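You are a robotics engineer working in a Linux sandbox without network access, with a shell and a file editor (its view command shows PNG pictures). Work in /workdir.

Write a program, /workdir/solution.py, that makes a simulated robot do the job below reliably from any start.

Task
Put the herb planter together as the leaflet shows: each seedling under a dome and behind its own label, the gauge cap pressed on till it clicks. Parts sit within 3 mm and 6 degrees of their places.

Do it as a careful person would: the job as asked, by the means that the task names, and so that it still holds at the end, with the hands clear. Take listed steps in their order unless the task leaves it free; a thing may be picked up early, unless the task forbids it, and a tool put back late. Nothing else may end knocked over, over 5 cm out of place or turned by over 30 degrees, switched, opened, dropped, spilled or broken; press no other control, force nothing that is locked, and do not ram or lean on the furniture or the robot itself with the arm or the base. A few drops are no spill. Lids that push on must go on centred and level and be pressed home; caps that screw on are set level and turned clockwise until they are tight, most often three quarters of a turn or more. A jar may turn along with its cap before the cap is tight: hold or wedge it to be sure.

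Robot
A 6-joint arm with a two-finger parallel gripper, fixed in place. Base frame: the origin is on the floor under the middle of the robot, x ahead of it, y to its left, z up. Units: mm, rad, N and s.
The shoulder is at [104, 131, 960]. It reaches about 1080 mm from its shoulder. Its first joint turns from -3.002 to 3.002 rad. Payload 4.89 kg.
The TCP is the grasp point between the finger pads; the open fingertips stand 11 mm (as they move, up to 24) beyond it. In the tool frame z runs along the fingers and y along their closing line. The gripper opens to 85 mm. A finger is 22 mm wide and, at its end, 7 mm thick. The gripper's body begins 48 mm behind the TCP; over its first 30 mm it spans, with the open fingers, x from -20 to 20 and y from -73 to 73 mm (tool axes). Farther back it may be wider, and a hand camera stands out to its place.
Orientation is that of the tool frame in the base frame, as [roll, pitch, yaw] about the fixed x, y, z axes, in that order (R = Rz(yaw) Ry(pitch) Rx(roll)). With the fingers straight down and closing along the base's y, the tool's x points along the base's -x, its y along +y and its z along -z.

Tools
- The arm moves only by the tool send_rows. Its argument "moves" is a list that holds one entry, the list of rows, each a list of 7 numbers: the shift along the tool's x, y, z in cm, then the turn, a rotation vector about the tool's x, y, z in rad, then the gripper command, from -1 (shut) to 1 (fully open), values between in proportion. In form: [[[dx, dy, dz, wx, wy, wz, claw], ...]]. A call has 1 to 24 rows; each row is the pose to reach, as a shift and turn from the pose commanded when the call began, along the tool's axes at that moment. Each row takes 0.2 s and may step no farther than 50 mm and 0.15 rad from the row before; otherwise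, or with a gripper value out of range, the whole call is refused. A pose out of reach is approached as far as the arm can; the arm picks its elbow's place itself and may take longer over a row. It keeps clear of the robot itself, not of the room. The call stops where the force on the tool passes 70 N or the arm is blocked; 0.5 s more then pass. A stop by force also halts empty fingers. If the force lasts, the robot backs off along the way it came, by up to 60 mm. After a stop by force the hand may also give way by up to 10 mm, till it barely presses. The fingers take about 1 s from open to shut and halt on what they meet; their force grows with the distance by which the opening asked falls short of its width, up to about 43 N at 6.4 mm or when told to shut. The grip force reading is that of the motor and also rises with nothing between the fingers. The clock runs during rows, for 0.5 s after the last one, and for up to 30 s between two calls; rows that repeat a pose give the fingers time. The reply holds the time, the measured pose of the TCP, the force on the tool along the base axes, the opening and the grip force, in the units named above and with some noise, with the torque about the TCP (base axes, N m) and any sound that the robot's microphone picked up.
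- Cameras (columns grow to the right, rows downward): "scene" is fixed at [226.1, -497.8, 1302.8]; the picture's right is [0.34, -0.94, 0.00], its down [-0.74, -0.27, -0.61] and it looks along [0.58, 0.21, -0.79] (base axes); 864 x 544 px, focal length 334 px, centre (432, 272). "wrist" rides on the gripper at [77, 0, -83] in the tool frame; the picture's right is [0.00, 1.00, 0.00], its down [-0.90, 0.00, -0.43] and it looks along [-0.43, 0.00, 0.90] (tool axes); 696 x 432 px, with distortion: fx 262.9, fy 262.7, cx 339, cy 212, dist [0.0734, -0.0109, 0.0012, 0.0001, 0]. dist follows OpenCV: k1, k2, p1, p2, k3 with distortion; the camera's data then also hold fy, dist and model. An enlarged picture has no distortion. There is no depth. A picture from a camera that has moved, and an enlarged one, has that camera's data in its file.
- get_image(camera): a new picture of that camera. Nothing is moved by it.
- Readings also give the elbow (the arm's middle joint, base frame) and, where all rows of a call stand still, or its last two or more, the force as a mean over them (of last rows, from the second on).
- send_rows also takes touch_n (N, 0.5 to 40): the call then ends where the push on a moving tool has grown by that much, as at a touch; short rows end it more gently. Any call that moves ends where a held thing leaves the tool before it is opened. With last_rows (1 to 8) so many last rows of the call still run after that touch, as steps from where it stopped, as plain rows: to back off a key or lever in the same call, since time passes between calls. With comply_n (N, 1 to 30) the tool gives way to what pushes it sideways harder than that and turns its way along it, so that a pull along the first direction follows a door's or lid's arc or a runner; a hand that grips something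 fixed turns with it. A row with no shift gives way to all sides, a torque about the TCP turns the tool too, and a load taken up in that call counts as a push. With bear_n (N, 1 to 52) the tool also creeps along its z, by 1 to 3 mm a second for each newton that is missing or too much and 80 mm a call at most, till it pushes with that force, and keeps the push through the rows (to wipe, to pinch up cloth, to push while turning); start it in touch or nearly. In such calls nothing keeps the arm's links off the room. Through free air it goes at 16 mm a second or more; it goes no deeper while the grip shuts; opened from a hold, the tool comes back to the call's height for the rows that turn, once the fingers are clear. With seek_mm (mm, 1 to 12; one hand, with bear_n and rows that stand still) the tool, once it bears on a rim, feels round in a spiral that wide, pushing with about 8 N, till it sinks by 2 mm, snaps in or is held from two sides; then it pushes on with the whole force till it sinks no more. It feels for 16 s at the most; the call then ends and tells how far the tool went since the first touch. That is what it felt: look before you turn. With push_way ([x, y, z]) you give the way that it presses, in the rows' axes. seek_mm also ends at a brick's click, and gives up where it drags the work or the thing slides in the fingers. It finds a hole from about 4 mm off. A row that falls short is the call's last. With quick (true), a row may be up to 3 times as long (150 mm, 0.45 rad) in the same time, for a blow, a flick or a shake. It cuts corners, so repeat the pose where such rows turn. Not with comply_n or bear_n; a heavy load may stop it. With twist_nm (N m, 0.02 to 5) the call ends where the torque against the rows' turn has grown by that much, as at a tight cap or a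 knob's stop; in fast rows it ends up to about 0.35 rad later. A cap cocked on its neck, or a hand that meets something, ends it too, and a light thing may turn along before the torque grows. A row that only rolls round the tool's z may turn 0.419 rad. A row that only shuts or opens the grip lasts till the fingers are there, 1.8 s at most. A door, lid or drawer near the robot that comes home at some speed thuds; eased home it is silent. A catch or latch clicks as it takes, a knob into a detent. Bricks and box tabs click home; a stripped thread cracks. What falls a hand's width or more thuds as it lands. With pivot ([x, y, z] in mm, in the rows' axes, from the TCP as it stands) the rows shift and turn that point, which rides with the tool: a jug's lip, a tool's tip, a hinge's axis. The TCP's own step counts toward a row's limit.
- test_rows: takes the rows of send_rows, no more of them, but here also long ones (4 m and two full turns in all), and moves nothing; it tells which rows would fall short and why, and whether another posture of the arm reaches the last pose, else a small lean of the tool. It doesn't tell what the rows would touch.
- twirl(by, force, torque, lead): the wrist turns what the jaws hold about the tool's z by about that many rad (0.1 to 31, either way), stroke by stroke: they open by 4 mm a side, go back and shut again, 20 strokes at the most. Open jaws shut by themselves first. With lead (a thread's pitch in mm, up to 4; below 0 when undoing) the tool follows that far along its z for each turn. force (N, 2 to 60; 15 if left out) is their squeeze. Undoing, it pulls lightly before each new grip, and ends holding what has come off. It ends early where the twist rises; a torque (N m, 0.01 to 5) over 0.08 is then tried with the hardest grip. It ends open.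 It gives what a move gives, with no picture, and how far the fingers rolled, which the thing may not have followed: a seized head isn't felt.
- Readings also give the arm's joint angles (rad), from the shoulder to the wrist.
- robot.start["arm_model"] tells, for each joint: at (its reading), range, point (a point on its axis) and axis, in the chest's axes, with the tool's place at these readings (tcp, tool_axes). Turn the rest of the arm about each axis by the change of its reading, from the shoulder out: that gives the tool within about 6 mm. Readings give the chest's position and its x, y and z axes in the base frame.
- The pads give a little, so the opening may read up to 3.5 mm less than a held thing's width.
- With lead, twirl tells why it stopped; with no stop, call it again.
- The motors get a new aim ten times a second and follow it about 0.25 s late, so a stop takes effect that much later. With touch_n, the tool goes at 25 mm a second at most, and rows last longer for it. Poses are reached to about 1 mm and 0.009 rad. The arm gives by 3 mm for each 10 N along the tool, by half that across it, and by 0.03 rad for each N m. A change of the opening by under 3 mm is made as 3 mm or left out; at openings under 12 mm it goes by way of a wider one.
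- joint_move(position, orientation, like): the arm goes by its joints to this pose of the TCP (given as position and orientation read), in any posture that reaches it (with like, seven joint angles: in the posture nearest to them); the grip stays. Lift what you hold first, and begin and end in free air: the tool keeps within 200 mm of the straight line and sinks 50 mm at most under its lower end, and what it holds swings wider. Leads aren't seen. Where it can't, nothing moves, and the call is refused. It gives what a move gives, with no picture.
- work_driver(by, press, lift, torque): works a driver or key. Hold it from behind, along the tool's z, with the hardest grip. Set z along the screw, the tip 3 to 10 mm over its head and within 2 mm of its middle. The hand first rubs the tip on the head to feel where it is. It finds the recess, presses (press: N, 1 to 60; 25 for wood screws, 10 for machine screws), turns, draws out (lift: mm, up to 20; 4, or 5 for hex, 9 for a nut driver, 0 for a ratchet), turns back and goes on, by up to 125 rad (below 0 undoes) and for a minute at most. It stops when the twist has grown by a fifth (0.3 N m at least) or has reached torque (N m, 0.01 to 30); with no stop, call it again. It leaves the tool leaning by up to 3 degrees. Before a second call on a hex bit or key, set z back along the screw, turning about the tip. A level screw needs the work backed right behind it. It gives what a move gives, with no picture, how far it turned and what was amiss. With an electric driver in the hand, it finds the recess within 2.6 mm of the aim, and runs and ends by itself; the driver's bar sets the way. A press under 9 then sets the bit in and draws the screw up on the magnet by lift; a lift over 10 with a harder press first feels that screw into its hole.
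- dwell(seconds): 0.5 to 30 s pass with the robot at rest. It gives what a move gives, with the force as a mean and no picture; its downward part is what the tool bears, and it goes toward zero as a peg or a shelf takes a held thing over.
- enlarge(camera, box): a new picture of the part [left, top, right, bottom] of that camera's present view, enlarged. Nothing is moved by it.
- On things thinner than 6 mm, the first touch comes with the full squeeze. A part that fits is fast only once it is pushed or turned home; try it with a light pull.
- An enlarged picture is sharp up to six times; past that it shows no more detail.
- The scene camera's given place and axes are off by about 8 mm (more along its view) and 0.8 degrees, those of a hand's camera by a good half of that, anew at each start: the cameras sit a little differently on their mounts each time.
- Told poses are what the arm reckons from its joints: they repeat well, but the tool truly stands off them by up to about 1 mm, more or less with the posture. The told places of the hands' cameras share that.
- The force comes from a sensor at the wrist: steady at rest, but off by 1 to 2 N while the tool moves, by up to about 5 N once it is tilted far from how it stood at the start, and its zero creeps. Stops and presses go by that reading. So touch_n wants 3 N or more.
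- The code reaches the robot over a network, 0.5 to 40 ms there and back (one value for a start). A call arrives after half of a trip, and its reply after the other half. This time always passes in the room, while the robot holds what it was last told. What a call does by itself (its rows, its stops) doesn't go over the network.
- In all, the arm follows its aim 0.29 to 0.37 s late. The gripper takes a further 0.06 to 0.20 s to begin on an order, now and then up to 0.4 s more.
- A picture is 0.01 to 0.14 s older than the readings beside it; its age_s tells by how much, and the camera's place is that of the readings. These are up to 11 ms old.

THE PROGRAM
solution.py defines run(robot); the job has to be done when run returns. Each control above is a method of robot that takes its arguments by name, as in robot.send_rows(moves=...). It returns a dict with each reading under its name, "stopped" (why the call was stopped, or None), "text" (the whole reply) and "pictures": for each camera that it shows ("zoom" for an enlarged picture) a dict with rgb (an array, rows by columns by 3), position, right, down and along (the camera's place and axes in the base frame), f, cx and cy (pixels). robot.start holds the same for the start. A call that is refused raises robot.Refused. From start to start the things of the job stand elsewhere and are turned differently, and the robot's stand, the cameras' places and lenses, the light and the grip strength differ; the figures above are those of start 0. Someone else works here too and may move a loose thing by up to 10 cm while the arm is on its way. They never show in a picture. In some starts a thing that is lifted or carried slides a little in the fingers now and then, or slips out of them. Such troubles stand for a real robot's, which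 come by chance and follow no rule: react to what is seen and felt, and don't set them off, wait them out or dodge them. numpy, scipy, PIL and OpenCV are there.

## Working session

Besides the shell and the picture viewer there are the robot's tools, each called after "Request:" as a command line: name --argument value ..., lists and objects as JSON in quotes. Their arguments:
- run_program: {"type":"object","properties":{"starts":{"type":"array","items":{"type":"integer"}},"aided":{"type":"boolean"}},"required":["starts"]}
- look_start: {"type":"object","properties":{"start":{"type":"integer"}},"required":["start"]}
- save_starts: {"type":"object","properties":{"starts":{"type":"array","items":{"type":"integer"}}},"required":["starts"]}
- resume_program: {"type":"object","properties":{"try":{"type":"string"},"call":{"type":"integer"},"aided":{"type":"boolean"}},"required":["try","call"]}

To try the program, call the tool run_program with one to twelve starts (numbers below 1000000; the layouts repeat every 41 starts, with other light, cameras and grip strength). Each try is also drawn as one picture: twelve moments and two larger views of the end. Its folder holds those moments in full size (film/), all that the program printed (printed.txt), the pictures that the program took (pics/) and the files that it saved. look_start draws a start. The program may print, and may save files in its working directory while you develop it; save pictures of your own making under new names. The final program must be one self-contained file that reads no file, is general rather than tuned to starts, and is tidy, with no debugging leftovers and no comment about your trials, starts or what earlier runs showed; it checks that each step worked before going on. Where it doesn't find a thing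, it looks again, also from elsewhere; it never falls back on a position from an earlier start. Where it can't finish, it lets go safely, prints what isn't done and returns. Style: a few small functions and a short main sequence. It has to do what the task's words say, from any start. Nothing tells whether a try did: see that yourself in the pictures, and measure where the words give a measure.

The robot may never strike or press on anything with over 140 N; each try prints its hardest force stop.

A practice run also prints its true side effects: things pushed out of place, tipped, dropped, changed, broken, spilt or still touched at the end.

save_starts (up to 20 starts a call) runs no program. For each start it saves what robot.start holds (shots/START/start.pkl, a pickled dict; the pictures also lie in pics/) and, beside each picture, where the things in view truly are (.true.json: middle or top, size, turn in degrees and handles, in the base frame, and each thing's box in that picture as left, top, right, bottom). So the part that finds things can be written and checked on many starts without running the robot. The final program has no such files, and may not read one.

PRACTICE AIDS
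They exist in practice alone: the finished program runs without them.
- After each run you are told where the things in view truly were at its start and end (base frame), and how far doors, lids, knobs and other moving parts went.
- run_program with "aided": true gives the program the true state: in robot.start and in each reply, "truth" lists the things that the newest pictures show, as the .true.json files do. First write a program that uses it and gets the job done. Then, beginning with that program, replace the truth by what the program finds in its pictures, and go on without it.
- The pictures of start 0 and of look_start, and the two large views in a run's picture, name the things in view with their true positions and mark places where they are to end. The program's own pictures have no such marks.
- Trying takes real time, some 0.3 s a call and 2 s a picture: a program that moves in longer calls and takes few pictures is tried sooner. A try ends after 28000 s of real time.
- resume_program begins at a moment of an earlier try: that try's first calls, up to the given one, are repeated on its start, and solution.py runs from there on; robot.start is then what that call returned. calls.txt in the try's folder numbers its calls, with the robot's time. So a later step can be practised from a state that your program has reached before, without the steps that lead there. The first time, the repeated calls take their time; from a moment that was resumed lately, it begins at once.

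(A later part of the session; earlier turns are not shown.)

```bash
cd /workdir && cat src/a_geometry.py src/b_shapes.py src/c_arm.py
```

```text
"""Assembles the herb planter in the leaflet's order, guided by the hand camera and by touch.

Lengths are in mm and poses are 4x4 matrices. A part's frame has its origin in the middle of its
foot and z up. The planter's frame has x toward the gauge and y toward the back.
"""
import re
from collections import Counter
from contextlib import suppress
from dataclasses import dataclass, replace
from itertools import cycle, islice, product
from operator import itemgetter

import cv2
import numpy as np
from numpy.linalg import inv, norm
from scipy.linalg import block_diag
from scipy.ndimage import maximum_filter
from scipy.optimize import least_squares
from scipy.spatial.transform import Rotation

X, Y, Z = np.eye(3)
DEG = np.pi / 180


class Trouble(Exception):
    """A step could not be done."""


# ---------------------------------------------------------------- geometry

def frame(place=(0, 0, 0), turn=(0, 0, 0)):
    pose = np.eye(4)
    pose[:3, :3] = Rotation.from_rotvec(turn).as_matrix()
    pose[:3, 3] = place
    return pose


def spin(angle):
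    return frame(turn=angle * Z)


def shifted(pose, by):
    return frame(by) @ pose


def apply(pose, points):
    return points @ pose[:3, :3].T + pose[:3, 3]


def unit(v):
    return v / np.maximum(norm(v, axis=-1, keepdims=True), 1e-9)


def turn_of(pose):
    return Rotation.from_matrix(pose[:3, :3]).as_rotvec()


def heading(v):
    return np.arctan2(v[1], v[0])


def wrap(angle):
    return (angle + np.pi) % (2 * np.pi) - np.pi


def facing(pose, back):
    """The pose, or the same turned by half a turn, whichever has its y that way."""
    return pose @ spin(np.pi * (pose[:3, 1] @ back < 0))


def leaning(tilt):
    """The tool pointing down, its camera toward +x and its fingers leaning that way by tilt."""
    return frame(turn=np.pi * X) @ frame(turn=tilt * Y)



# ---------------------------------------------------------------- shapes

def ring(z, radius, x=0.0, y=0.0):
    """A level circle as an array of (point, direction) pairs."""
    angle = np.linspace(0, 2 * np.pi, int(20 + radius), endpoint=False)[:, None]
    out = np.cos(angle) * X + np.sin(angle) * Y
    return np.stack([(x, y, z) + radius * out, np.cross(Z, out)], axis=1)


def line(start, end):
    way = np.subtract(end, start)
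    count = int(2.2 * np.sqrt(norm(way)))
    points = start + way * (np.arange(count)[:, None] + 0.5) / count
    return np.stack([points, np.tile(unit(way), (count, 1))], axis=1)


def loop(*corners):
    return np.vstack([line(a, b) for a, b in zip(corners, corners[1:] + corners[:1])])


def rectangle(x0, x1, y0, y1, z):
    return loop((x0, y0, z), (x1, y0, z), (x1, y1, z), (x0, y1, z))


def signed_distance(excess):
    return norm(np.maximum(excess, 0), axis=0) + np.minimum(np.max(excess, axis=0), 0)


@dataclass
class Cone:
    z0: float
    r0: float
    z1: float
    r1: float
    colour: str = ""
    bore: float = -1e3
    outlined: bool = True

    def __post_init__(self):
        radius = max(self.r0, self.r1)
        self.low, self.high = (-radius, -radius, self.z0), (radius, radius, self.z1)

    def distance(self, points):
        r, z = np.hypot(points[..., 0], points[..., 1]), points[..., 2]
        radius = np.interp(z, (self.z0, self.z1), (self.r0, self.r1))
        return signed_distance(np.stack([np.maximum(r - radius, self.bore - r), np.maximum(self.z0 - z, z - self.z1)]))

    def skin(self):
        shares = np.linspace(0.15, 0.85, 2 + int((self.z1 - self.z0) / 15))
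        rings = [ring(self.z0 + t * (self.z1 - self.z0), self.r0 + t * (self.r1 - self.r0)) for t in shares]
        rings += [ring(z, (max(self.bore, 0) + r) / 2) for z, r in ((self.z0, self.r0), (self.z1, self.r1))]
        return np.vstack(rings)[::2, 0]

    def outline(self, eye):
        """The two straight edges that show from the eye."""
        radius = self.r0 + (self.r1 - self.r0) * (eye[2] - self.z0) / (self.z1 - self.z0)
        if not self.outlined or abs(radius) > 0.8 * norm(eye[:2]):
            return []
        sides = [spin(heading(eye) + sign * np.arccos(radius / norm(eye[:2])))[:3, 0] for sign in (1, -1)]
        return [line(self.r0 * side + self.z0 * Z, self.r1 * side + self.z1 * Z) for side in sides]


@dataclass
class Box:
    low: tuple
    high: tuple
    colour: str = ""

    def distance(self, points):
        return signed_distance(np.moveaxis(np.maximum(self.low - points, points - self.high), -1, 0))

    def skin(self):
        faces = []
        for axis in range(3):
            marks = [np.linspace(a, b, 2 * int(np.sqrt(b - a) / 1.7 + 1) + 1)[1::2] for a, b in zip(self.low, self.high)]
            marks[axis] = self.low[axis], self.high[axis]
            faces += product(*marks)
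        return np.array(faces, float)

    def corners(self):
        return np.array(list(product(*zip(self.low, self.high))), float)

    def outline(self, eye):
        return []


@dataclass
class Grip:
    """A way to hold a part: from `foot` upward (or `across`) over `length`, where it is `width` thick.

    The hand comes `wide` open, leaning by one of the `tilts` and turned by one of the `turns`, with
    the pads at most `deepest` past the part's axis. It feels its way `sink` further down and goes
    through the `closing` openings. The part may `sway` between the pads by about that angle, and a
    `soft` one is held so lightly that the fingers cannot feel it. A grip of higher `cost` is a second choice.
    """
    foot: tuple
    length: float
    width: float
    wide: float
    closing: tuple = (0,)
    slack: float = 8
    tilts: range = range(0, 91, 5)
    turns: range = range(0, 360, 10)
    deepest: float = np.inf
    sink: float = 0
    sway: float = 0.03
    soft: bool = False
    cost: float = 0
    across: float = 0

    def holds(self, reading):
        firm = reading["finger_force"] > 1.5 and 0.5 * self.width < reading["gripper_width"] < self.width + 3.5
        return firm or self.soft


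@dataclass(eq=False)
class Shape:
    """A kind of thing: the poses it `rests` in as laid out, and those it `falls` into.

    Its colour covers the share `cover` of its coloured solids.
    """
    name: str
    colour: str
    solids: list
    edges: list = ()
    rests: list = ()
    grips: list = ()
    holder: "Shape" = None
    falls: list = ()
    cover: float = 1

    def __post_init__(self):
        self.round = isinstance(self.solids[0], Cone)
        self.skin = np.vstack([solid.skin() for solid in self.solids])
        self.hull = np.vstack([self.skin] + [solid.corners() for solid in self.solids if isinstance(solid, Box)])
        self.paint = np.vstack([solid.skin() for solid in self.solids if solid.colour == self.colour])
        self.middle = (self.skin.min(axis=0) + self.skin.max(axis=0)) / 2
        self.size = norm(self.skin - self.middle, axis=1).max()


@dataclass(eq=False)
class Thing:
    shape: Shape
    pose: np.ndarray
    match: float = 0

    @property
    def middle(self):
        return apply(self.pose, self.shape.middle)

    @property
    def upright(self):
        return self.pose[2, 2] > 0.8

    @property
    def in_holder(self):
        return self.shape.holder and self.upright and abs(self.pose[2, 3] - self.shape.rests[0][2, 3]) < 3

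    def distance(self, points):
        local = apply(inv(self.pose), points)
        return np.min([solid.distance(local) for solid in self.shape.solids], axis=0)


TABLE = 740.0
SPARE = 1000
FLIP = frame(turn=np.pi * X)
POT_XS, POT_PITCH, HOLE_Y, GAUGE_X, SLOT_Y = (-104, -32, 40), 72, 14, 108, -37


def standing(height=0):
    return frame((TABLE + height) * Z)


def lying(z0, r0, z1, r1):
    """The pose in which two rings of a round part lie on the table, its top toward +x."""
    slope = np.arctan2(r1 - r0, z1 - z0)
    return frame((TABLE + r0 * np.cos(slope) - z0 * np.sin(slope)) * Z, (np.pi / 2 - slope) * Y)


def gentle_grip(squeeze, tilts, sway):
    """Closes on a seedling in the hand's smallest steps, then stays still for the fingers to settle."""
    closing = squeeze + 6.2, squeeze + 3.1, *[squeeze] * 4
    return Grip((0, 0, 45), 15, 31, 50, closing, slack=11, tilts=tilts, sway=sway, soft=True)


def seedling(name, colour, crown):
    """A root plug under a crown. Upright pads meet a broad crown before they meet the plug."""
    grips = [gentle_grip(31.7 if crown.r0 > 10 else 30.3, range(0, 26, 5), 0), gentle_grip(30.3, range(30, 91, 5), 0.1)]
    return Shape(name, colour, [Cone(0, 11.5, 59.5, 16.1), crown], [ring(59.5, 16.1), ring(0, 11.5)],
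                 [standing(5)], grips, PLUG_SOCKET, falls=[lying(0, 11.5, 59.5, 16.1)], cover=0.5)


def label(name, colour):
    """A plate on a stem, lettered on both faces. It is held by its faces or, lying flat, by its edges."""
    edges = [loop((-23, y, 24), (23, y, 24), (23, y, 48), (-23, y, 48)) for y in (-1.5, 1.5)]
    edges += [line((x, y, 4), (x, y, 24)) for x, y in product((-6, 6), (-1.5, 1.5))]
    edges += [line((side * x, -1.5, z), (side * x, 1.5, z)) for side in (1, -1) for x, z in ((6, 0), (23, 24), (23, 48))]
    by_edges = dict(tilts=range(50, 91, 5), turns=range(90, 360, 180), deepest=-0.5, sink=2.5)
    grips = [Grip((0, 0, 30), 18, 2.7, 22, slack=11, turns=range(0, 360, 180)), Grip((0, 0, 20), 30, 46, 56, **by_edges),
             Grip((0, 0, 0), 22, 12, 21, cost=SPARE, **by_edges),
             *(Grip((7.5 * side, 0, 36), 22, 24, 33, cost=SPARE, across=side, **by_edges) for side in (1, -1))]
    return Shape(name, colour, [Box((-23, -1.5, 24), (23, 1.5, 48), colour), Box((-6, -1.5, 0), (6, 1.5, 24), colour)],
                 edges, [standing(10)], grips, LABEL_SOCKET, falls=[standing(1.5) @ frame(turn=90 * DEG * Y) @ spin(90 * DEG)])


PLUG_SOCKET = Shape("socket", "", [Cone(0, 18.7, 22.3, 18.7, bore=15.6)], [ring(22.3, 15.6), ring(22.3, 18.7), ring(0, 19)])
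GAUGE_SOCKET = Shape("socket", "", [Cone(-1, 11, 23, 11)])
LABEL_SOCKET = Shape("socket", "", [Box((-8, -3, -1), (8, 3, 17))])
TRAY = Shape("tray", "clear", [Box((-105, -29, 0), (105, 29, 5), "clear")]
             + [Box((x - 17, -17, 5), (x + 17, 17, 27), "clear") for x in (-72, 0, 72)])
BOARD = Shape("board", "clear", [Box((-115, -15, 0), (115, 75, 8), "clear"), Box((-107, -6, 10), (107, 6, 24), "clear")]
              + [Box((x - r, 56 - r, 10), (x + r, 56 + r, 34), "clear") for x, r in ((-40, 14), (40, 10))])
TROUGH = Shape("trough", "sage",
               [Box((-150, -60, 0), (150, 60, 6), "sage")]
               + [Box((-150, y, 6), (150, y + 4, 69.2), "sage") for y in (-60, 56)]
               + [Box((x, -60, 6), (x + 4, 60, 69.2), "sage") for x in (-150, 146)],
               [rectangle(-150, 150, -60, 60, 69.2), rectangle(-146, 146, -56, 56, 69.2)],
               [standing()])
DECK = Shape("deck", "white",
             [Box((-143, -53, 0), (143, 53, 5), "white"), Box((-133.7, -44, 5), (69.7, -30, 20), "white")],
             [rectangle(-143, 143, -53, 53, 5), ring(5, 10.65, GAUGE_X, HOLE_Y)]
             + [ring(5, 21.2, x, HOLE_Y) for x in POT_XS]
             + [rectangle(x - 6.85, x + 6.85, SLOT_Y - 1.8, SLOT_Y + 1.8, 20) for x in POT_XS],
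             [standing()],
             [Grip((-5, SLOT_Y, 8), 12, 14.1, 34, slack=5, tilts=range(0, 41, 5), turns=range(0, 360, 180)),
              Grip((4, HOLE_Y, 1), 9, 35.8, 56, tilts=range(0, 41, 5), turns=range(90, 360, 180), cost=300)],
             falls=[standing(53 * np.sin(lean)) @ frame(turn=side * lean * X) for lean in (0.5, 0.95) for side in (1, -1)])
LEAFLET = Shape("leaflet", "paper", [Box((-210, 0, 0), (210, 3, 305), "paper"), Box((-210, 3, 50), (210, 90, 200), "clear")],
                [line((-210, 0, 0), (210, 0, 0))] + [line((x, 0, 0), (x, 0, 200)) for x in (-210, 210)],
                [frame((TABLE + 3) * Z, -30 * DEG * X)])
POT = Shape("pot", "clay",
            [Cone(0, 16, 46.6, 20.5, "clay"), Cone(46.6, 26.85, 50, 26.85, "clay", 17.35, outlined=False),
             Cone(46.6, 26.85, 57.9, 26.9, "clay", 24.9)],
            [ring(57.9, 26.9), ring(57.9, 25.3), ring(46.6, 26.85), ring(50, 17.35), ring(0, 16)],
            [standing()],
            [Grip((0, 0, 46), 11, 52, 72, closing=(48,), slack=6),
             Grip((0, 0, 46), 11, 52, 61, closing=(48,), slack=6, turns=range(0, 360, 5), deepest=3, cost=300),
             Grip((0, 0, 20), 22, 37.5, 54, closing=(34,), cost=SPARE)],
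            falls=[lying(0, 16, 46.6, 26.85), standing(58) @ FLIP])
SEEDLINGS = [seedling("basil seedling", "leaf", Cone(72, 14, 88, 8, "leaf", outlined=False)),
             seedling("purple basil seedling", "purple", Cone(72, 14, 88, 8, "purple", outlined=False)),
             seedling("chive seedling", "blade", Cone(62, 5, 94, 9, "blade", outlined=False))]
TUBE = Shape("gauge tube", "blue", [Cone(0, 7, 4, 10, "blue"), Cone(4, 10, 88, 10, "blue", 6.5)],
             [ring(88, 10), ring(88, 8), ring(0, 7)],
             [standing(10)], [Grip((0, 0, 64), 24, 19.5, 40)] + [Grip((0, 0, z), 24, 19.5, 29, cost=SPARE) for z in (4, 34, 64)],
             GAUGE_SOCKET, falls=[lying(0, 10, 88, 10)])
FLOAT = Shape("gauge float", "red", [Cone(0, 5.5, 30, 5.5), Cone(30, 2, 90.7, 2), Cone(90.7, 5.5, 105.2, 5.5, "red")],
              [ring(105.2, 5.5), ring(90.7, 5.5), ring(30, 5.5)],
              [standing(10)], [Grip((0, 0, 89), 17, 10.8, 32, deepest=3.5)]
              + [Grip((0, 0, z), 22, width, width + 9, deepest=3.5, cost=SPARE) for z, width in ((0, 10.8), (49, 3.8), (88, 10.8))],
              GAUGE_SOCKET, falls=[lying(0, 5.5, 105, 5.5)])
CAP = Shape("gauge cap", "blue",
            [Cone(0, 13, 10.7, 13, "blue"), Cone(10.7, 10.5, 49.7, 10.5, "clear"), Cone(49.7, 10.5, 53.3, 10.1, "blue", outlined=False)],
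            [ring(0, 13), ring(10.7, 13), ring(49.7, 10.5), ring(53.3, 10.1)],
            [standing(), lying(0, 13, 54, 10.5)], [Grip((0, 0, 20), 34, 20.7, 42), Grip((0, 0, 14), 40, 20.7, 30, cost=SPARE)],
            falls=[standing(53.3) @ FLIP])
DOME = Shape("dome", "white",
             [Cone(0, 23.65, 55.6, 23.65, "clear"), Cone(55.6, 23.65, 64.6, 7.3, "clear", outlined=False),
              Cone(64.6, 7.3, 74, 7.4, "white")],
             [ring(55.6, 23.65), ring(0, 23.65), ring(64.6, 7.3), ring(74, 7.4)],
             [standing()], [Grip((0, 0, 65.5), 9.5, 15.3, 36), Grip((0, 0, 20), 30, 47, 58, closing=(44,), cost=SPARE)],
             falls=[lying(0, 23.65, 55.6, 23.65), lying(55.6, 23.65, 72.5, 7.4)])
LABELS = [label("basil label", "green"), label("purple basil label", "purple"), label("chive label", "yellow")]

# ---------------------------------------------------------------- the arm

BASE = np.array([60.0, 0.0, 960.0])
UPPER_ARM, FOREARM, WRIST_ASIDE, WRIST_LINK, HAND_LENGTH = 425.0, 392.0, 133.5, 100.0, 242.0


@dataclass
class Posture:
    swing: float
    roll: float
    spare: float
    balls: np.ndarray


def posture(tool):
    """The first and last joint angles at a tool pose, the reach to spare, and balls that cover wrist and forearm."""
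    along = tool[:3, 2]
    wrist = tool[:3, 3] - HAND_LENGTH * along - BASE
    swing = heading(wrist) - np.arcsin(min(1, WRIST_ASIDE / norm(wrist[:2])))
    out = np.array([np.cos(swing), np.sin(swing), 0])
    aside = np.cross(Z, out)
    link = unit(np.cross(along, aside))
    roll = np.arctan2(np.cross(-link, tool[:3, 0]) @ along, -link @ tool[:3, 0])
    knuckle = wrist - WRIST_LINK * link - WRIST_ASIDE * aside
    span = norm(knuckle)
    bend = np.arccos(np.clip((UPPER_ARM**2 + span**2 - FOREARM**2) / (2 * UPPER_ARM * span), -1, 1))
    rise = np.arctan2(knuckle[2], knuckle @ out) + bend
    elbow = UPPER_ARM * (np.cos(rise) * out + np.sin(rise) * Z)
    centres = np.vstack([np.linspace(elbow, knuckle, 6), np.linspace(knuckle, wrist - WRIST_LINK * link, 3),
                         wrist, wrist + 50 * along]) + BASE
    angles_left = 1.88 - abs(swing), 2.96 - abs(roll), 0.93 - abs(along @ aside)
    spare = min(span - 234, UPPER_ARM + FOREARM - span, 200 * min(angles_left))
    return Posture(swing, roll, spare, np.column_stack([centres, np.full(len(centres), 60)]))


def reachable(tool, margin=6):
    return posture(tool).spare > margin


def glide(start, end, step, turn_step=0.14):
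    """Poses on the straight way from start to end, turning the way round that the last joint allows."""
    a, b = posture(start), posture(end)
    quat = Rotation.from_matrix((end @ inv(start))[:3, :3]).as_quat()
    wanted = (b.swing - a.swing) - (b.roll - a.roll)
    twist = wanted + wrap(2 * np.arctan2(quat[2], quat[3]) - wanted)
    lean = turn_of(inv(spin(twist) @ start) @ end)
    way = end[:3, 3] - start[:3, 3]
    count = int(max(1, np.ceil(norm(way) / step), np.ceil(np.hypot(twist, norm(lean)) * 1.05 / turn_step)))
    poses = []
    for t in np.arange(1, count + 1) / count:
        pose = spin(twist * t) @ start @ frame(turn=lean * t)
        pose[:3, 3] = start[:3, 3] + way * t
        poses.append(pose)
    return poses


class Arm:
    """Sends absolute poses as rows and keeps track of the pose last commanded."""

    def __init__(self, robot):
        self.robot = robot
        self.reading = robot.start
        self.aim = self.pose
        self.opening = self.width
        self.free_moves = 1
        self.clicked = False

    @property
    def pose(self):
        return frame(self.reading["position"], Rotation.from_euler("xyz", self.reading["orientation"]).as_rotvec())

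    @property
    def width(self):
        return self.reading["gripper_width"]

    def send(self, poses, **options):
        """Runs through the poses; False if the robot stopped on the way."""
        claw = float(np.clip(self.opening / 42.5 - 1, -1, 1))
        for first in range(0, len(poses), 20):
            steps = [inv(self.aim) @ pose for pose in poses[first:first + 20]]
            rows = [[*map(float, step[:3, 3] / 10), *map(float, turn_of(step)), claw] for step in steps]
            try:
                self.reading = self.robot.send_rows(moves=[rows], **options)
            except self.robot.Refused as refusal:
                raise Trouble(f"a move was refused: {refusal}") from refusal
            self.aim = self.aim @ steps[-1]
            self.clicked |= bool(re.search("heard:.*(snap|click)", self.reading["text"]))
            if self.reading["stopped"]:
                self.aim, self.free_moves = self.pose, 1
                return False
        return True

    def move(self, target, step=40, **options):
        """Goes straight to the target in rows of that length; False if it did not get there."""
        if not self.send(glide(self.aim, target, step) + [target], **options):
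            return False
        miss = inv(self.aim) @ self.pose
        self.free_moves = self.free_moves + 1 if norm(miss[:3, 3]) < 4 else 1
        self.aim = self.aim @ frame(miss[:3, 3] / self.free_moves, turn_of(miss) / self.free_moves)
        return self.free_moves > 1

    def grip(self, opening):
        self.opening = opening
        self.send([self.aim])
```

```bash
cd /workdir && cat src/d_vision.py src/e_plan.py
```

```text
# ---------------------------------------------------------------- vision

# For each colour: its hue, how far the hue may stray, and the ranges of saturation and brightness.
COLOURS = {"sage": (145, 50, 0.05, 0.7, 0.1, 9), "clay": (13, 10, 0.5, 9, 0.05, 9), "red": (2, 13, 0.45, 9, 0.2, 9),
           "blue": (214, 22, 0.22, 9, 0.05, 9), "green": (105, 35, 0.3, 9, 0.15, 9), "leaf": (100, 30, 0.3, 9, 0.33, 9),
           "blade": (110, 40, 0.3, 9, 0.04, 0.3), "purple": (300, 40, 0.22, 9, 0.08, 9),
           "yellow": (48, 10.5, 0.52, 9, 0.2, 9), "white": (0, 360, 0.001, 0.14, 0.55, 9),
           "paper": (0, 360, 0.001, 0.24, 0.36, 9)}


def ramp(excess, softness):
    return np.clip(0.5 + excess / softness, 0, 1)


def camera_pose(picture):
    return np.vstack([np.column_stack([picture[key] for key in ("right", "down", "along", "position")]), (0, 0, 0, 1)])


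class View:
    """An enlarged picture, with maps of its edge directions and colours."""

    def __init__(self, picture, mount, balance, blockers):
        self.told = camera_pose(picture)
        self.pose, self.blockers = self.told @ mount, blockers
        self.focal, self.centre = picture["f"], np.array([picture["cx"], picture["cy"]]) - 0.5
        self.image = cv2.GaussianBlur(picture["rgb"].astype(np.float32), (0, 0), 0.8)
        self.hsv = cv2.cvtColor(np.float32(self.image * balance / 255), cv2.COLOR_RGB2HSV)
        self.colours = {}
        log = np.log(cv2.GaussianBlur(self.image, (0, 0), 0.8) + 25)
        slope = cv2.Sobel(log, -1, 1, 0, scale=1 / 8) + 1j * cv2.Sobel(log, -1, 0, 1, scale=1 / 8)
        twice = (slope**2).sum(axis=2)
        self.edges = twice / (np.abs(twice) + 0.003)
        self.edges = self.edges * 0.6 + 0.4 * (blurred(self.edges.real, 2) + 1j * blurred(self.edges.imag, 2))

    def colour(self, name):
        """How well each pixel has that colour, from 0 to 1."""
        if name not in self.colours:
            hue, spread, palest, richest, darkest, lightest = COLOURS[name]
            h, s, v = np.moveaxis(self.hsv, 2, 0)
            self.colours[name] = (ramp(1 - abs((h - hue + 180) % 360 - 180) / spread, 0.6)
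                                  * ramp((s + 0.002) / palest - 1, 0.45) * ramp(1 - s / richest, 0.8)
                                  * ramp(v / darkest - 1, 0.8) * ramp(1 - v / lightest, 0.6))
        return self.colours[name]

    def pixels(self, points):
        local = (points - self.pose[:3, 3]) @ self.pose[:3, :3]
        return local[..., :2] / np.maximum(local[..., 2:], 1) * self.focal + self.centre

    def point(self, pixel, height):
        ray = self.pose[:3, :3] @ np.append((pixel - self.centre) / self.focal, 1)
        return self.pose[:3, 3] + ray * (height - self.pose[2, 3]) / ray[2]

    def holds(self, pixels, margin=0):
        return ((pixels > margin) & (pixels < np.array(self.image.shape[1::-1]) - 1 - margin)).all(axis=-1)

    def read(self, layer, pixels):
        inside = self.holds(pixels)
        columns, rows = np.moveaxis(np.round(pixels * inside[..., None]).astype(int), -1, 0)
        return (layer[rows, columns].T * inside.T).T


def blurred(layer, sigma):
    return cv2.GaussianBlur(np.ascontiguousarray(layer, np.float32), (0, 0), sigma)


def visible(points, eye, things):
    """Which points have nothing between them and the eye."""
    seen = np.ones(len(points), bool)
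    for thing in things:
        if norm(np.cross(thing.middle - eye, unit(points - eye)), axis=1).min(initial=1e9) > thing.shape.size + 5:
            continue
        back = inv(thing.pose)
        starts = apply(back, points)
        rays = apply(back, eye) - starts + 1e-6
        for solid in (solid for solid in thing.shape.solids if solid.colour != "clear"):
            crossings = np.sort([(solid.low - starts) / rays, (solid.high - starts) / rays], axis=0)
            enter, leave = crossings[0].max(axis=1).clip(0), crossings[1].min(axis=1).clip(None, 0.8)
            hit = np.nonzero(seen & (enter < leave))[0]
            inside = starts[hit] + np.linspace(enter[hit], leave[hit], 24)[..., None] * rays[hit]
            seen[hit] = solid.distance(inside).min(axis=0) > -0.15
    return seen


class Sight:
    """The edges and coloured points of a thing that a view should show, in the thing's frame."""

    def __init__(self, thing, view, others):
        shape, eye = thing.shape, view.pose[:3, 3]
        others = [other for other in view.blockers + others if other is not thing]
        self.view, self.colour, self.cover = view, view.colour(shape.colour), shape.cover
        whole = [thing, Thing(shape.holder, thing.pose)] if thing.in_holder else [thing]
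        edges = np.vstack([edge for piece in whole for edge in piece.shape.edges]
                          + [edge for solid in shape.solids for edge in solid.outline(apply(inv(thing.pose), eye))])
        points, paint = apply(thing.pose, edges[:, 0]), apply(thing.pose, shape.paint)
        facing = visible(points, eye, whole) & (points[:, 2] > TABLE - 3)
        painted = visible(paint, eye, whole) & (thing.distance(paint + unit(eye - paint)) > 0.25)
        self.edges = edges[facing & visible(points, eye, others)]
        self.paint = shape.paint[painted & visible(paint, eye, others)]
        self.shown = min(view.holds(view.pixels(apply(thing.pose, seen))).sum() / max(there.sum(), 1)
                         for seen, there in ((self.edges[:, 0], facing), (self.paint, painted)))

    def rate(self, poses):
        """For each pose, how well the edges and the colour match the picture, each up to 1."""
        def pixels(points):
            return self.view.pixels(points @ poses[:, :3, :3].transpose(0, 2, 1) + poses[:, None, :3, 3])

        def mean(values, at):
            return values.sum(axis=1) / np.maximum(self.view.holds(at).sum(axis=1), 0.6 * at.shape[1] + 4)

        at, paint = pixels(self.edges[:, 0]), pixels(self.paint)
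        way = unit(pixels(self.edges.sum(axis=1)) - at) @ (1, -1j)
        edges = mean(-(self.view.read(self.view.edges, at) * way**2).real, at)
        return edges, np.minimum(mean(self.view.read(self.colour, paint), paint) / self.cover, 1)

    def match(self, pose):
        edges, colour = np.clip(self.rate(pose[None]), 0, 1)[:, 0]
        return edges * ramp(colour - 0.2, 0.4)


def pooled(ratings, sights):
    """The mean over several sights, each counting by how much of the thing it shows."""
    return np.average(ratings, axis=0, weights=[sight.shown + 0.05 for sight in sights])


def varied(thing, changes):
    """The thing's pose, shifted and turned about its middle by each row of changes."""
    poses = np.tile(np.eye(4), (len(changes), 1, 1))
    poses[:, :3, :3] = Rotation.from_rotvec(changes[:, 3:]).as_matrix()
    poses[:, :3, 3] = changes[:, :3] + thing.middle - poses[:, :3, :3] @ thing.middle
    return poses @ thing.pose


def search(thing, sights, spread, rounds=6, caution=0.0):
    """Moves the thing to the best match that a narrowing random search finds; returns its rating."""
    noise = np.random.default_rng(0).normal
    best = np.zeros((1, len(spread)))
    for shrink in 0.55 ** np.arange(rounds):
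        tries = np.vstack([best, np.repeat(best, 240 // len(best), axis=0) + shrink * noise(size=(240, len(spread)))])
        edges, colour = pooled([sight.rate(varied(thing, tries @ spread)) for sight in sights], sights)
        ratings = edges + np.minimum(colour, 0.4) + 0.15 * colour - caution * norm(tries, axis=1)
        best = tries[np.argsort(-ratings)[:12]]
    thing.pose = varied(thing, best[:1] @ spread)[0]
    return ratings.max()


def edge_offsets(thing, sight, reach):
    """Finds each edge within reach (mm) in the picture.

    Returns the points, the ways across their edges, and the offsets found that way, all in mm.
    """
    view = sight.view
    points = apply(thing.pose, sight.edges[:, 0])
    rays = points - view.pose[:3, 3]
    across = unit(np.cross(rays, sight.edges[:, 1] @ thing.pose[:3, :3].T))
    at = view.pixels(points)
    normal = unit(view.pixels(points + sight.edges[:, 1] @ thing.pose[:3, :3].T) - at)[:, ::-1] * (1, -1)
    scale = ((view.pixels(points + across) - at) * normal).sum(axis=1)
    window = max(2.5, reach * np.median(abs(scale)))
    steps = np.arange(-window - 1, window + 1.01, 0.5)
    track = at[:, None] + steps[:, None] * normal[:, None]
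    sideways = normal[:, None, ::-1] * (2, -2)
    profile = sum(cv2.remap(view.image, (track + k * sideways).astype(np.float32), None, cv2.INTER_LINEAR)
                  for k in (-1, 0, 1))
    slope = norm(profile[:, 2:] - profile[:, :-2], axis=2)
    peak = (slope * np.exp(-0.5 * (steps[1:-1] / window) ** 2)).argmax(axis=1).clip(1, slope.shape[1] - 2)
    before, top, after = (slope[np.arange(len(peak)), peak + k] for k in (-1, 0, 1))
    found = (top > np.maximum(before, after)) & (top > 6) & view.holds(at, window + 4)
    offsets = steps[peak + 1] + 0.25 * (before - after) / np.minimum(before - 2 * top + after, -1e-6)
    return points[found], across[found], offsets[found] / scale[found]


def refine(things, views, others, spread, mount_spread=np.zeros((6, 6)), reaches=(2.5, 1.5, 1, 0.6, 0.6)):
    """Fits the things' poses, and the camera's mount as far as it may vary, to the edges in the views."""
    spreads = block_diag(*[spread] * len(things), mount_spread)
    strayed = np.zeros(len(spreads))
    for reach in reaches:
        slopes, offsets = [np.zeros((0, len(spreads)))], [np.zeros(0)]
        for (k, thing), view in product(enumerate(things), views):
            sight = Sight(thing, view, others)
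            if len(sight.edges):
                points, across, offset = edge_offsets(thing, sight, reach)
                slope = np.zeros((len(points), spreads.shape[1]))
                slope[:, 6 * k:6 * k + 6] = np.hstack([across, np.cross(points - thing.middle, across)])
                slope[:, -6:] = -np.hstack([across @ view.pose[:3, :3],
                                            np.cross(points - view.pose[:3, 3], across) @ view.pose[:3, :3]])
                slopes.append(slope @ spreads.T)
                offsets.append(offset)
        slopes, offsets, step = np.vstack(slopes), np.hstack(offsets), np.zeros(len(spreads))
        for _ in range(5):
            weighted = slopes.T / ((0.3 * reach) ** 2 + (offsets - slopes @ step) ** 2) / 8
            step = np.linalg.solve(weighted @ slopes + np.eye(len(step)), weighted @ offsets - strayed)
        strayed += step
        *changes, mount_change = (step @ spreads).reshape(-1, 6)
        for thing, change in zip(things, changes):
            thing.pose = varied(thing, change[None])[0]
        for view in views:
            view.pose = view.pose @ frame(mount_change[:3], mount_change[3:])
    for thing in things:
        sights = [Sight(thing, view, others) for view in views]
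        thing.match = pooled([sight.match(thing.pose) for sight in sights], sights)


def refit(thing, views, others, spread, rounds=4, caution=0.0):
    """Fits a thing to the views, starting from where it is thought to be; returns its match."""
    search(thing, [Sight(thing, view, others) for view in views], spread, rounds, caution)
    refine([thing], views, others, spread)
    return thing.match


def on_level(thing, shift, turn=None):
    """The spread of poses of a thing that may have slid and turned on its level."""
    turn = 0 if thing.shape.round and thing.upright else turn or shift / thing.shape.size / 2
    return np.diag([shift, shift, 0, 0, 0, turn])


def tumbled(thing):
    """The spread of poses of a thing that may lean on others."""
    return np.diag([2 + 0.05 * thing.shape.size] * 3 + [min(0.12, 10 / thing.shape.size)] * 3)


def headings(shape, rest):
    """The resting pose turned every way that looks different, with the middle of its colour at the origin."""
    count = 1 if shape.round and abs(rest[2, 2]) > 0.8 else 24
    return [spin(2 * np.pi * k / count) @ shifted(rest, -apply(rest, shape.paint).mean(axis=0)) for k in range(count)]


def guesses(shape, view, rest):
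    """Poses at which the shape's colour forms a patch like the shape's own, the likeliest first."""
    centre, poses = apply(rest, shape.paint).mean(axis=0), headings(shape, rest)
    middle = view.point(np.array(view.image.shape[1::-1]) / 2, centre[2])
    patches = np.array([view.pixels(middle + apply(pose, shape.paint)) - view.pixels(middle) for pose in poses])
    shrink = max(1, np.percentile(norm(patches, axis=2), 95) / 12)
    layer = cv2.resize(view.colour(shape.colour), None, fx=1 / shrink, fy=1 / shrink, interpolation=cv2.INTER_AREA)
    responses = []
    for patch in patches / shrink:
        kernel = np.histogram2d(*patch.T[::-1], bins=np.arange(-30.5, 31), density=True)[0]
        kernel = blurred(kernel, 1) - blurred(kernel, min(6, 1.3 * patch.std()))
        responses.append(cv2.filter2D(layer, -1, kernel, borderType=cv2.BORDER_CONSTANT))
    responses = np.array(responses)
    peaks = (responses == maximum_filter(responses, (5, 9, 9), mode="wrap")) & (responses > max(0.04, responses.max() / 3))
    return [shifted(poses[k], view.point((np.array([column, row]) + 0.5) * shrink, centre[2]))
            for k, row, column in np.argwhere(peaks)[np.argsort(-responses[peaks])]]


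def detect(shape, view, others, rests):
    """The things of that shape that the view shows in one of the resting poses."""
    found = []
    for rest in rests:
        spread = on_level(Thing(shape, rest), 2 + 0.06 * shape.size, 0.12)
        things = [Thing(shape, pose) for pose in guesses(shape, view, rest)]
        for thing in [t for t in things if all(other.distance(t.middle) > 8 for other in others)][:12]:
            if search(thing, [Sight(thing, view, others)], spread) > 0.5:
                refine([thing], [view], others, spread)
                found.append(thing)
    return distinct(found)


def distinct(things, enough=0.12):
    """The things, best match first, without those that stand in the place of a better one."""
    kept = []
    for thing in sorted(things, key=lambda t: -t.match):
        if thing.match > enough and all(norm((thing.middle - k.middle)[:2]) > 0.6 * k.shape.size for k in kept):
            kept.append(thing)
    return kept


def stray_colour(shape, views, others, grid, near):
    """The spots in the grid where the views agree on the shape's colour and no known thing explains it; near ones count more."""
    votes, count = np.zeros((2, len(grid)))
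    for view in views:
        scale = view.focal / (view.pose[2, 3] - TABLE)
        free = np.ones(view.image.shape[:2], np.float32)
        for thing in (t for t in others if t.shape not in (TROUGH, DECK, TRAY, BOARD) or t.shape.colour == shape.colour):
            outline = cv2.convexHull(view.pixels(apply(thing.pose, thing.shape.hull)).clip(-5e3, 5e3).astype(np.int32))
            cv2.polylines(cv2.fillConvexPoly(free, outline, 0), [outline], True, 0, int(10 * scale) + 1)
        layer, sigma, at = view.colour(shape.colour) * free, 0.5 * shape.paint.std(axis=0).max() * scale, view.pixels(grid)
        votes += view.read(blurred(layer, sigma) - blurred(layer, 3 * sigma), at)
        count += view.read(free, at)
    scores, spots = votes / (count + 2) * (votes > 0.02 * (count + 2)) / (250**2 + norm((grid - near)[:, :2], axis=1) ** 2), []
    while len(spots) < 6 and scores.max() > 0:
        around = norm((grid - grid[scores.argmax()]) * (1, 1, 0.6), axis=1) < shape.size
        spots.append(grid[around & (scores > 0.7 * scores.max())].mean(axis=0))
        scores[around] = 0
    return spots


def credibility(thing, sights, others):
    """1 for a thing that is in plain sight and rests on something; less if it is hidden, floating or sunk."""
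    points = apply(thing.pose, thing.shape.hull)
    height = points[:, 2].min() - TABLE
    gap = min([height] + [other.distance(points).min() for other in others])
    return min(1, 2 * np.mean([sight.shown for sight in sights])) * ramp(16 - max(gap, -3 * height), 20)


def fit_anyhow(shape, spot, views, others, known=()):
    """The thing, standing, lying or leaning, that best matches the views and has its colour at the spot."""
    def promise(thing):
        sights = [Sight(thing, view, others) for view in views]
        return search(thing, sights, tumbled(thing), rounds=3) * (1 + credibility(thing, sights, others))

    def best_fit(poses):
        things = [Thing(shape, pose) for pose in poses]
        for thing in things:
            for scale in 1, 0.5:
                refit(thing, views, others, scale * tumbled(thing))
            thing.match *= credibility(thing, [Sight(thing, view, others) for view in views], others)
        return max(things, key=lambda thing: thing.match)

    rough = [Thing(shape, shifted(pose, spot)) for rest in (*shape.rests, *shape.falls) for pose in headings(shape, rest)]
    best = best_fit([*(thing.pose for thing in sorted(rough, key=promise)[-5:]), *known])
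    if shape is DECK:
        best = best_fit(best.pose @ frame(holes * POT_PITCH * X) for holes in (-1, 0, 1))
    return best


def fit_mount(views, sightings):
    """How the camera truly sits on the hand, from where one thing seems to lie in several views."""
    thing = Thing(sightings[0].shape, sightings[0].pose)
    points = thing.shape.skin
    pixels = [view.pixels(apply(seen.pose, points)) for view, seen in zip(views, sightings)]

    def errors(x):
        thing.pose = frame((x[6], x[7], TABLE), x[8] * Z)
        for view in views:
            view.pose = view.told @ frame(x[:3], x[3:6])
        return np.hstack([(view.pixels(apply(thing.pose, points)) - at).ravel() for view, at in zip(views, pixels)])

    guess = [*np.zeros(6), *thing.pose[:2, 3], heading(thing.pose[:3, 0])]
    errors(least_squares(errors, guess, x_scale="jac").x)
    refine([thing], views, [], np.diag([3, 3, 0.3, 0.002, 0.002, 0.03]), np.diag([3, 3, 3, 0.01, 0.01, 0.01]))
    return inv(views[0].told) @ views[0].pose, thing


# ---------------------------------------------------------------- planning

def fingertip(opening):
    """How far the fingertips stand beyond the TCP."""
    return 11 + 53.8 * (np.sqrt(1 - ((opening / 2 - 5.2) / 57.15) ** 2) - 0.758)


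def hand(opening):
    """The gripper and its camera, in the tool frame."""
    half, tip = opening / 2, fingertip(opening)
    solids = [Box((-20, -half - 42, tip - 74), (20, half + 42, tip - 60)), Box((-20, -66, -95), (20, 66, tip - 74)),
              Cone(-200, 45, -63, 43), Box((40, -20, -130), (100, 20, -86)), Box((-65, -20, -145), (-40, 20, -100))]
    for width, thickness, first, last in (11, 7.5, 0, 20), (12, 14, 20, 36), (14, 24, 36, 45), (14, 32, 45, 60):
        solids += [Box((-width, y, tip - last), (width, y + thickness, tip - first)) for y in (half, -half - thickness)]
    return Shape("hand", "", solids)


def gaps(tool, points, things, floor=TABLE):
    """The least distance of the arm and of points that ride with the tool from the floor and from each thing."""
    balls = posture(tool).balls
    points = np.vstack([apply(tool, points), balls[:, :3]])
    radii = np.pad(balls[:, 3], (len(points) - len(balls), 0))
    found = [(points[:, 2] - radii).min() - floor]
    for thing in things:
        near = norm(points - thing.middle, axis=1) < thing.shape.size + radii + 25
        if near.any():
            found.append((thing.distance(points[near]) - radii[near]).min())
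    return np.array(found)


def awkwardness(tool, points, things):
    """How cramped a working pose is; infinite if the arm cannot take it or rise from it."""
    if not all(reachable(shifted(tool, rise * Z)) for rise in (0, 110)):
        return np.inf
    room = gaps(tool, points, things)
    if room.min() < 0.5:
        return np.inf
    return (np.maximum(0, 14 - room) ** 2).sum() + 3 * posture(tool).roll ** 2


def way_out(tool):
    """The upward direction along which the open fingers pass a part on both sides."""
    return unit(Z - tool[2, 1] * tool[:3, 1])


def grasps(grip, tilt, from_below=0):
    """The tool poses, in the part's frame, that hold it with the fingers leaning by tilt."""
    dip, side = abs(np.sin(tilt)), np.sign(tilt)
    toward_corner = np.clip(11 - (grip.length - 9) / max(dip, 1e-3), 0, 8)
    past = (11 + toward_corner) * np.cos(tilt)
    further = (dip > 0.6) * (min(max(past, 4), grip.deepest) - past)
    contact = frame(side * further * X) @ leaning(tilt) @ frame((side * toward_corner, 0, -fingertip(grip.width)))
    foot = frame(grip.foot, grip.across * np.pi / 2 * Y) @ frame(from_below * grip.length * Z, from_below * np.pi * X)
    return [foot @ frame((11 - toward_corner) * dip * Z) @ spin(turn * DEG) @ contact for turn in grip.turns]


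def best_seating(shape, grip, grasp, seat, things):
    """The cost and the part's pose for putting it in its seat. A round part may be turned at will, a label if need be."""
    points = np.vstack([hand(grip.width + slack).hull for slack in (0, grip.slack)])
    turns = dict.fromkeys(range(0, 360, 10), 0) if shape.round else {0: 0, 180: 400} if shape in LABELS else {0: 0}
    seats = [(cost, seat @ spin(turn * DEG)) for turn, cost in turns.items()]
    return min(((cost + awkwardness(pose @ grasp, points, things), pose) for cost, pose in seats), key=itemgetter(0))


def best_grasp(part, seat, things):
    """The grip and the grasp that best suit both the part's place and its seat, or None."""
    def can_enter(tool):
        backed = [shifted(tool, back * way_out(tool)) for back in (6, 20, 40)]
        return all(reachable(pose) and gaps(pose, spread, others + [part]).min() > 0 for pose in backed)

    others, least, best = [thing for thing in things if thing is not part], np.inf, None
    for grip in part.shape.grips:
        spread = hand(grip.wide).hull
        points = np.vstack([spread, hand(grip.width).hull])
        for tilt, side, from_below in product(grip.tilts, (-1, 1), (0, 1) if seat[2, 2] < 0.8 else (0,)):
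            if (effort := grip.cost + tilt**2 / 8) >= least:
                break
            options = sorted(((awkwardness(part.pose @ grasp, points, others) + effort, grasp)
                              for grasp in grasps(grip, side * tilt * DEG, from_below)), key=itemgetter(0))
            options = (option for option in options if option[0] < least and can_enter(part.pose @ option[1]))
            for cost, grasp in islice(options, 1 if part.shape.round else 2):
                cost += best_seating(part.shape, grip, grasp, seat, others)[0]
                if cost < least:
                    least, best = cost, (grip, grasp)
    return best


def most_upright(tools, opening, things):
    """The most upright of the tool poses in which the hand has room at that opening."""
    points = hand(opening).hull
    cost, tool = min(((awkwardness(tool, points, things) + 1e4 * (1 + tool[2, 2]), tool) for tool in tools), key=itemgetter(0))
    if cost == np.inf:
        raise Trouble("the fingers cannot get to a part")
    return tool


def poking(spot, things):
    """A tool pose that has the shut fingertips on the spot."""
    return most_upright([frame(spot + 11 * abs(np.sin(tilt)) * Z) @ spin(turn) @ leaning(tilt) @ frame(-fingertip(0) * Z)
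                         for tilt, turn in product(np.arange(-70, 71, 10) * DEG, np.arange(0, 360, 15) * DEG)], 0, things)


def raised(tool, level, inset=0):
    """The pose lifted to that level, and drawn in toward the robot by the inset or as far as its reach demands."""
    tool = shifted(tool, max(0, level - tool[2, 3]) * Z)
    inward = unit((BASE - tool[:3, 3]) * (1, 1, 0))
    return next(filter(reachable, (shifted(tool, way * inward) for way in range(inset, 300, 10))), tool)


def route(start, goal, points, things, floor):
    """The corners of the lowest way up, across and down that keeps clear of everything."""
    def clear(a, b, height, room):
        return all(reachable(pose, 1) and gaps(pose, points, things, height).min() > room for pose in glide(a, b, 15))

    at_start, at_goal = (min(12, gaps(pose, points, things).min()) - 1 for pose in (start, goal))
    going_down = max(min(at_start, at_goal), -0.5)
    for room, inset, level in product((25, 14), (0, 50, 120), min(start[2, 3], goal[2, 3]) + np.arange(0, 400, 20)):
        a, b = raised(start, level, inset), raised(goal, level, inset)
        if clear(a, b, floor, room) and clear(start, a, TABLE, min(at_start, going_down)) and clear(b, goal, TABLE, going_down):
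            return [a, b, goal]
    raise Trouble("no free way was found")


def viewpoints(target, distance, side, slant, turn):
    """Tool poses that look down at the target from that side, or as nearly so as the arm can; the nearest first."""
    tool = spin(side + np.pi) @ frame(turn=-slant * Y) @ spin(np.pi + turn) @ leaning(12 * DEG)
    axis = unit(np.cross(Z, BASE - target))
    for backing in range(0, 300, 20):
        sight = np.array([77, 0, -83]) + (distance + backing) * np.array([-np.sin(12 * DEG), 0, np.cos(12 * DEG)])
        poses = [frame(target, lean * DEG * axis) @ tool @ frame(-sight) for lean in sorted(range(-32, 70, 4), key=abs)]
        yield from list(filter(reachable, poses))[:1]
```

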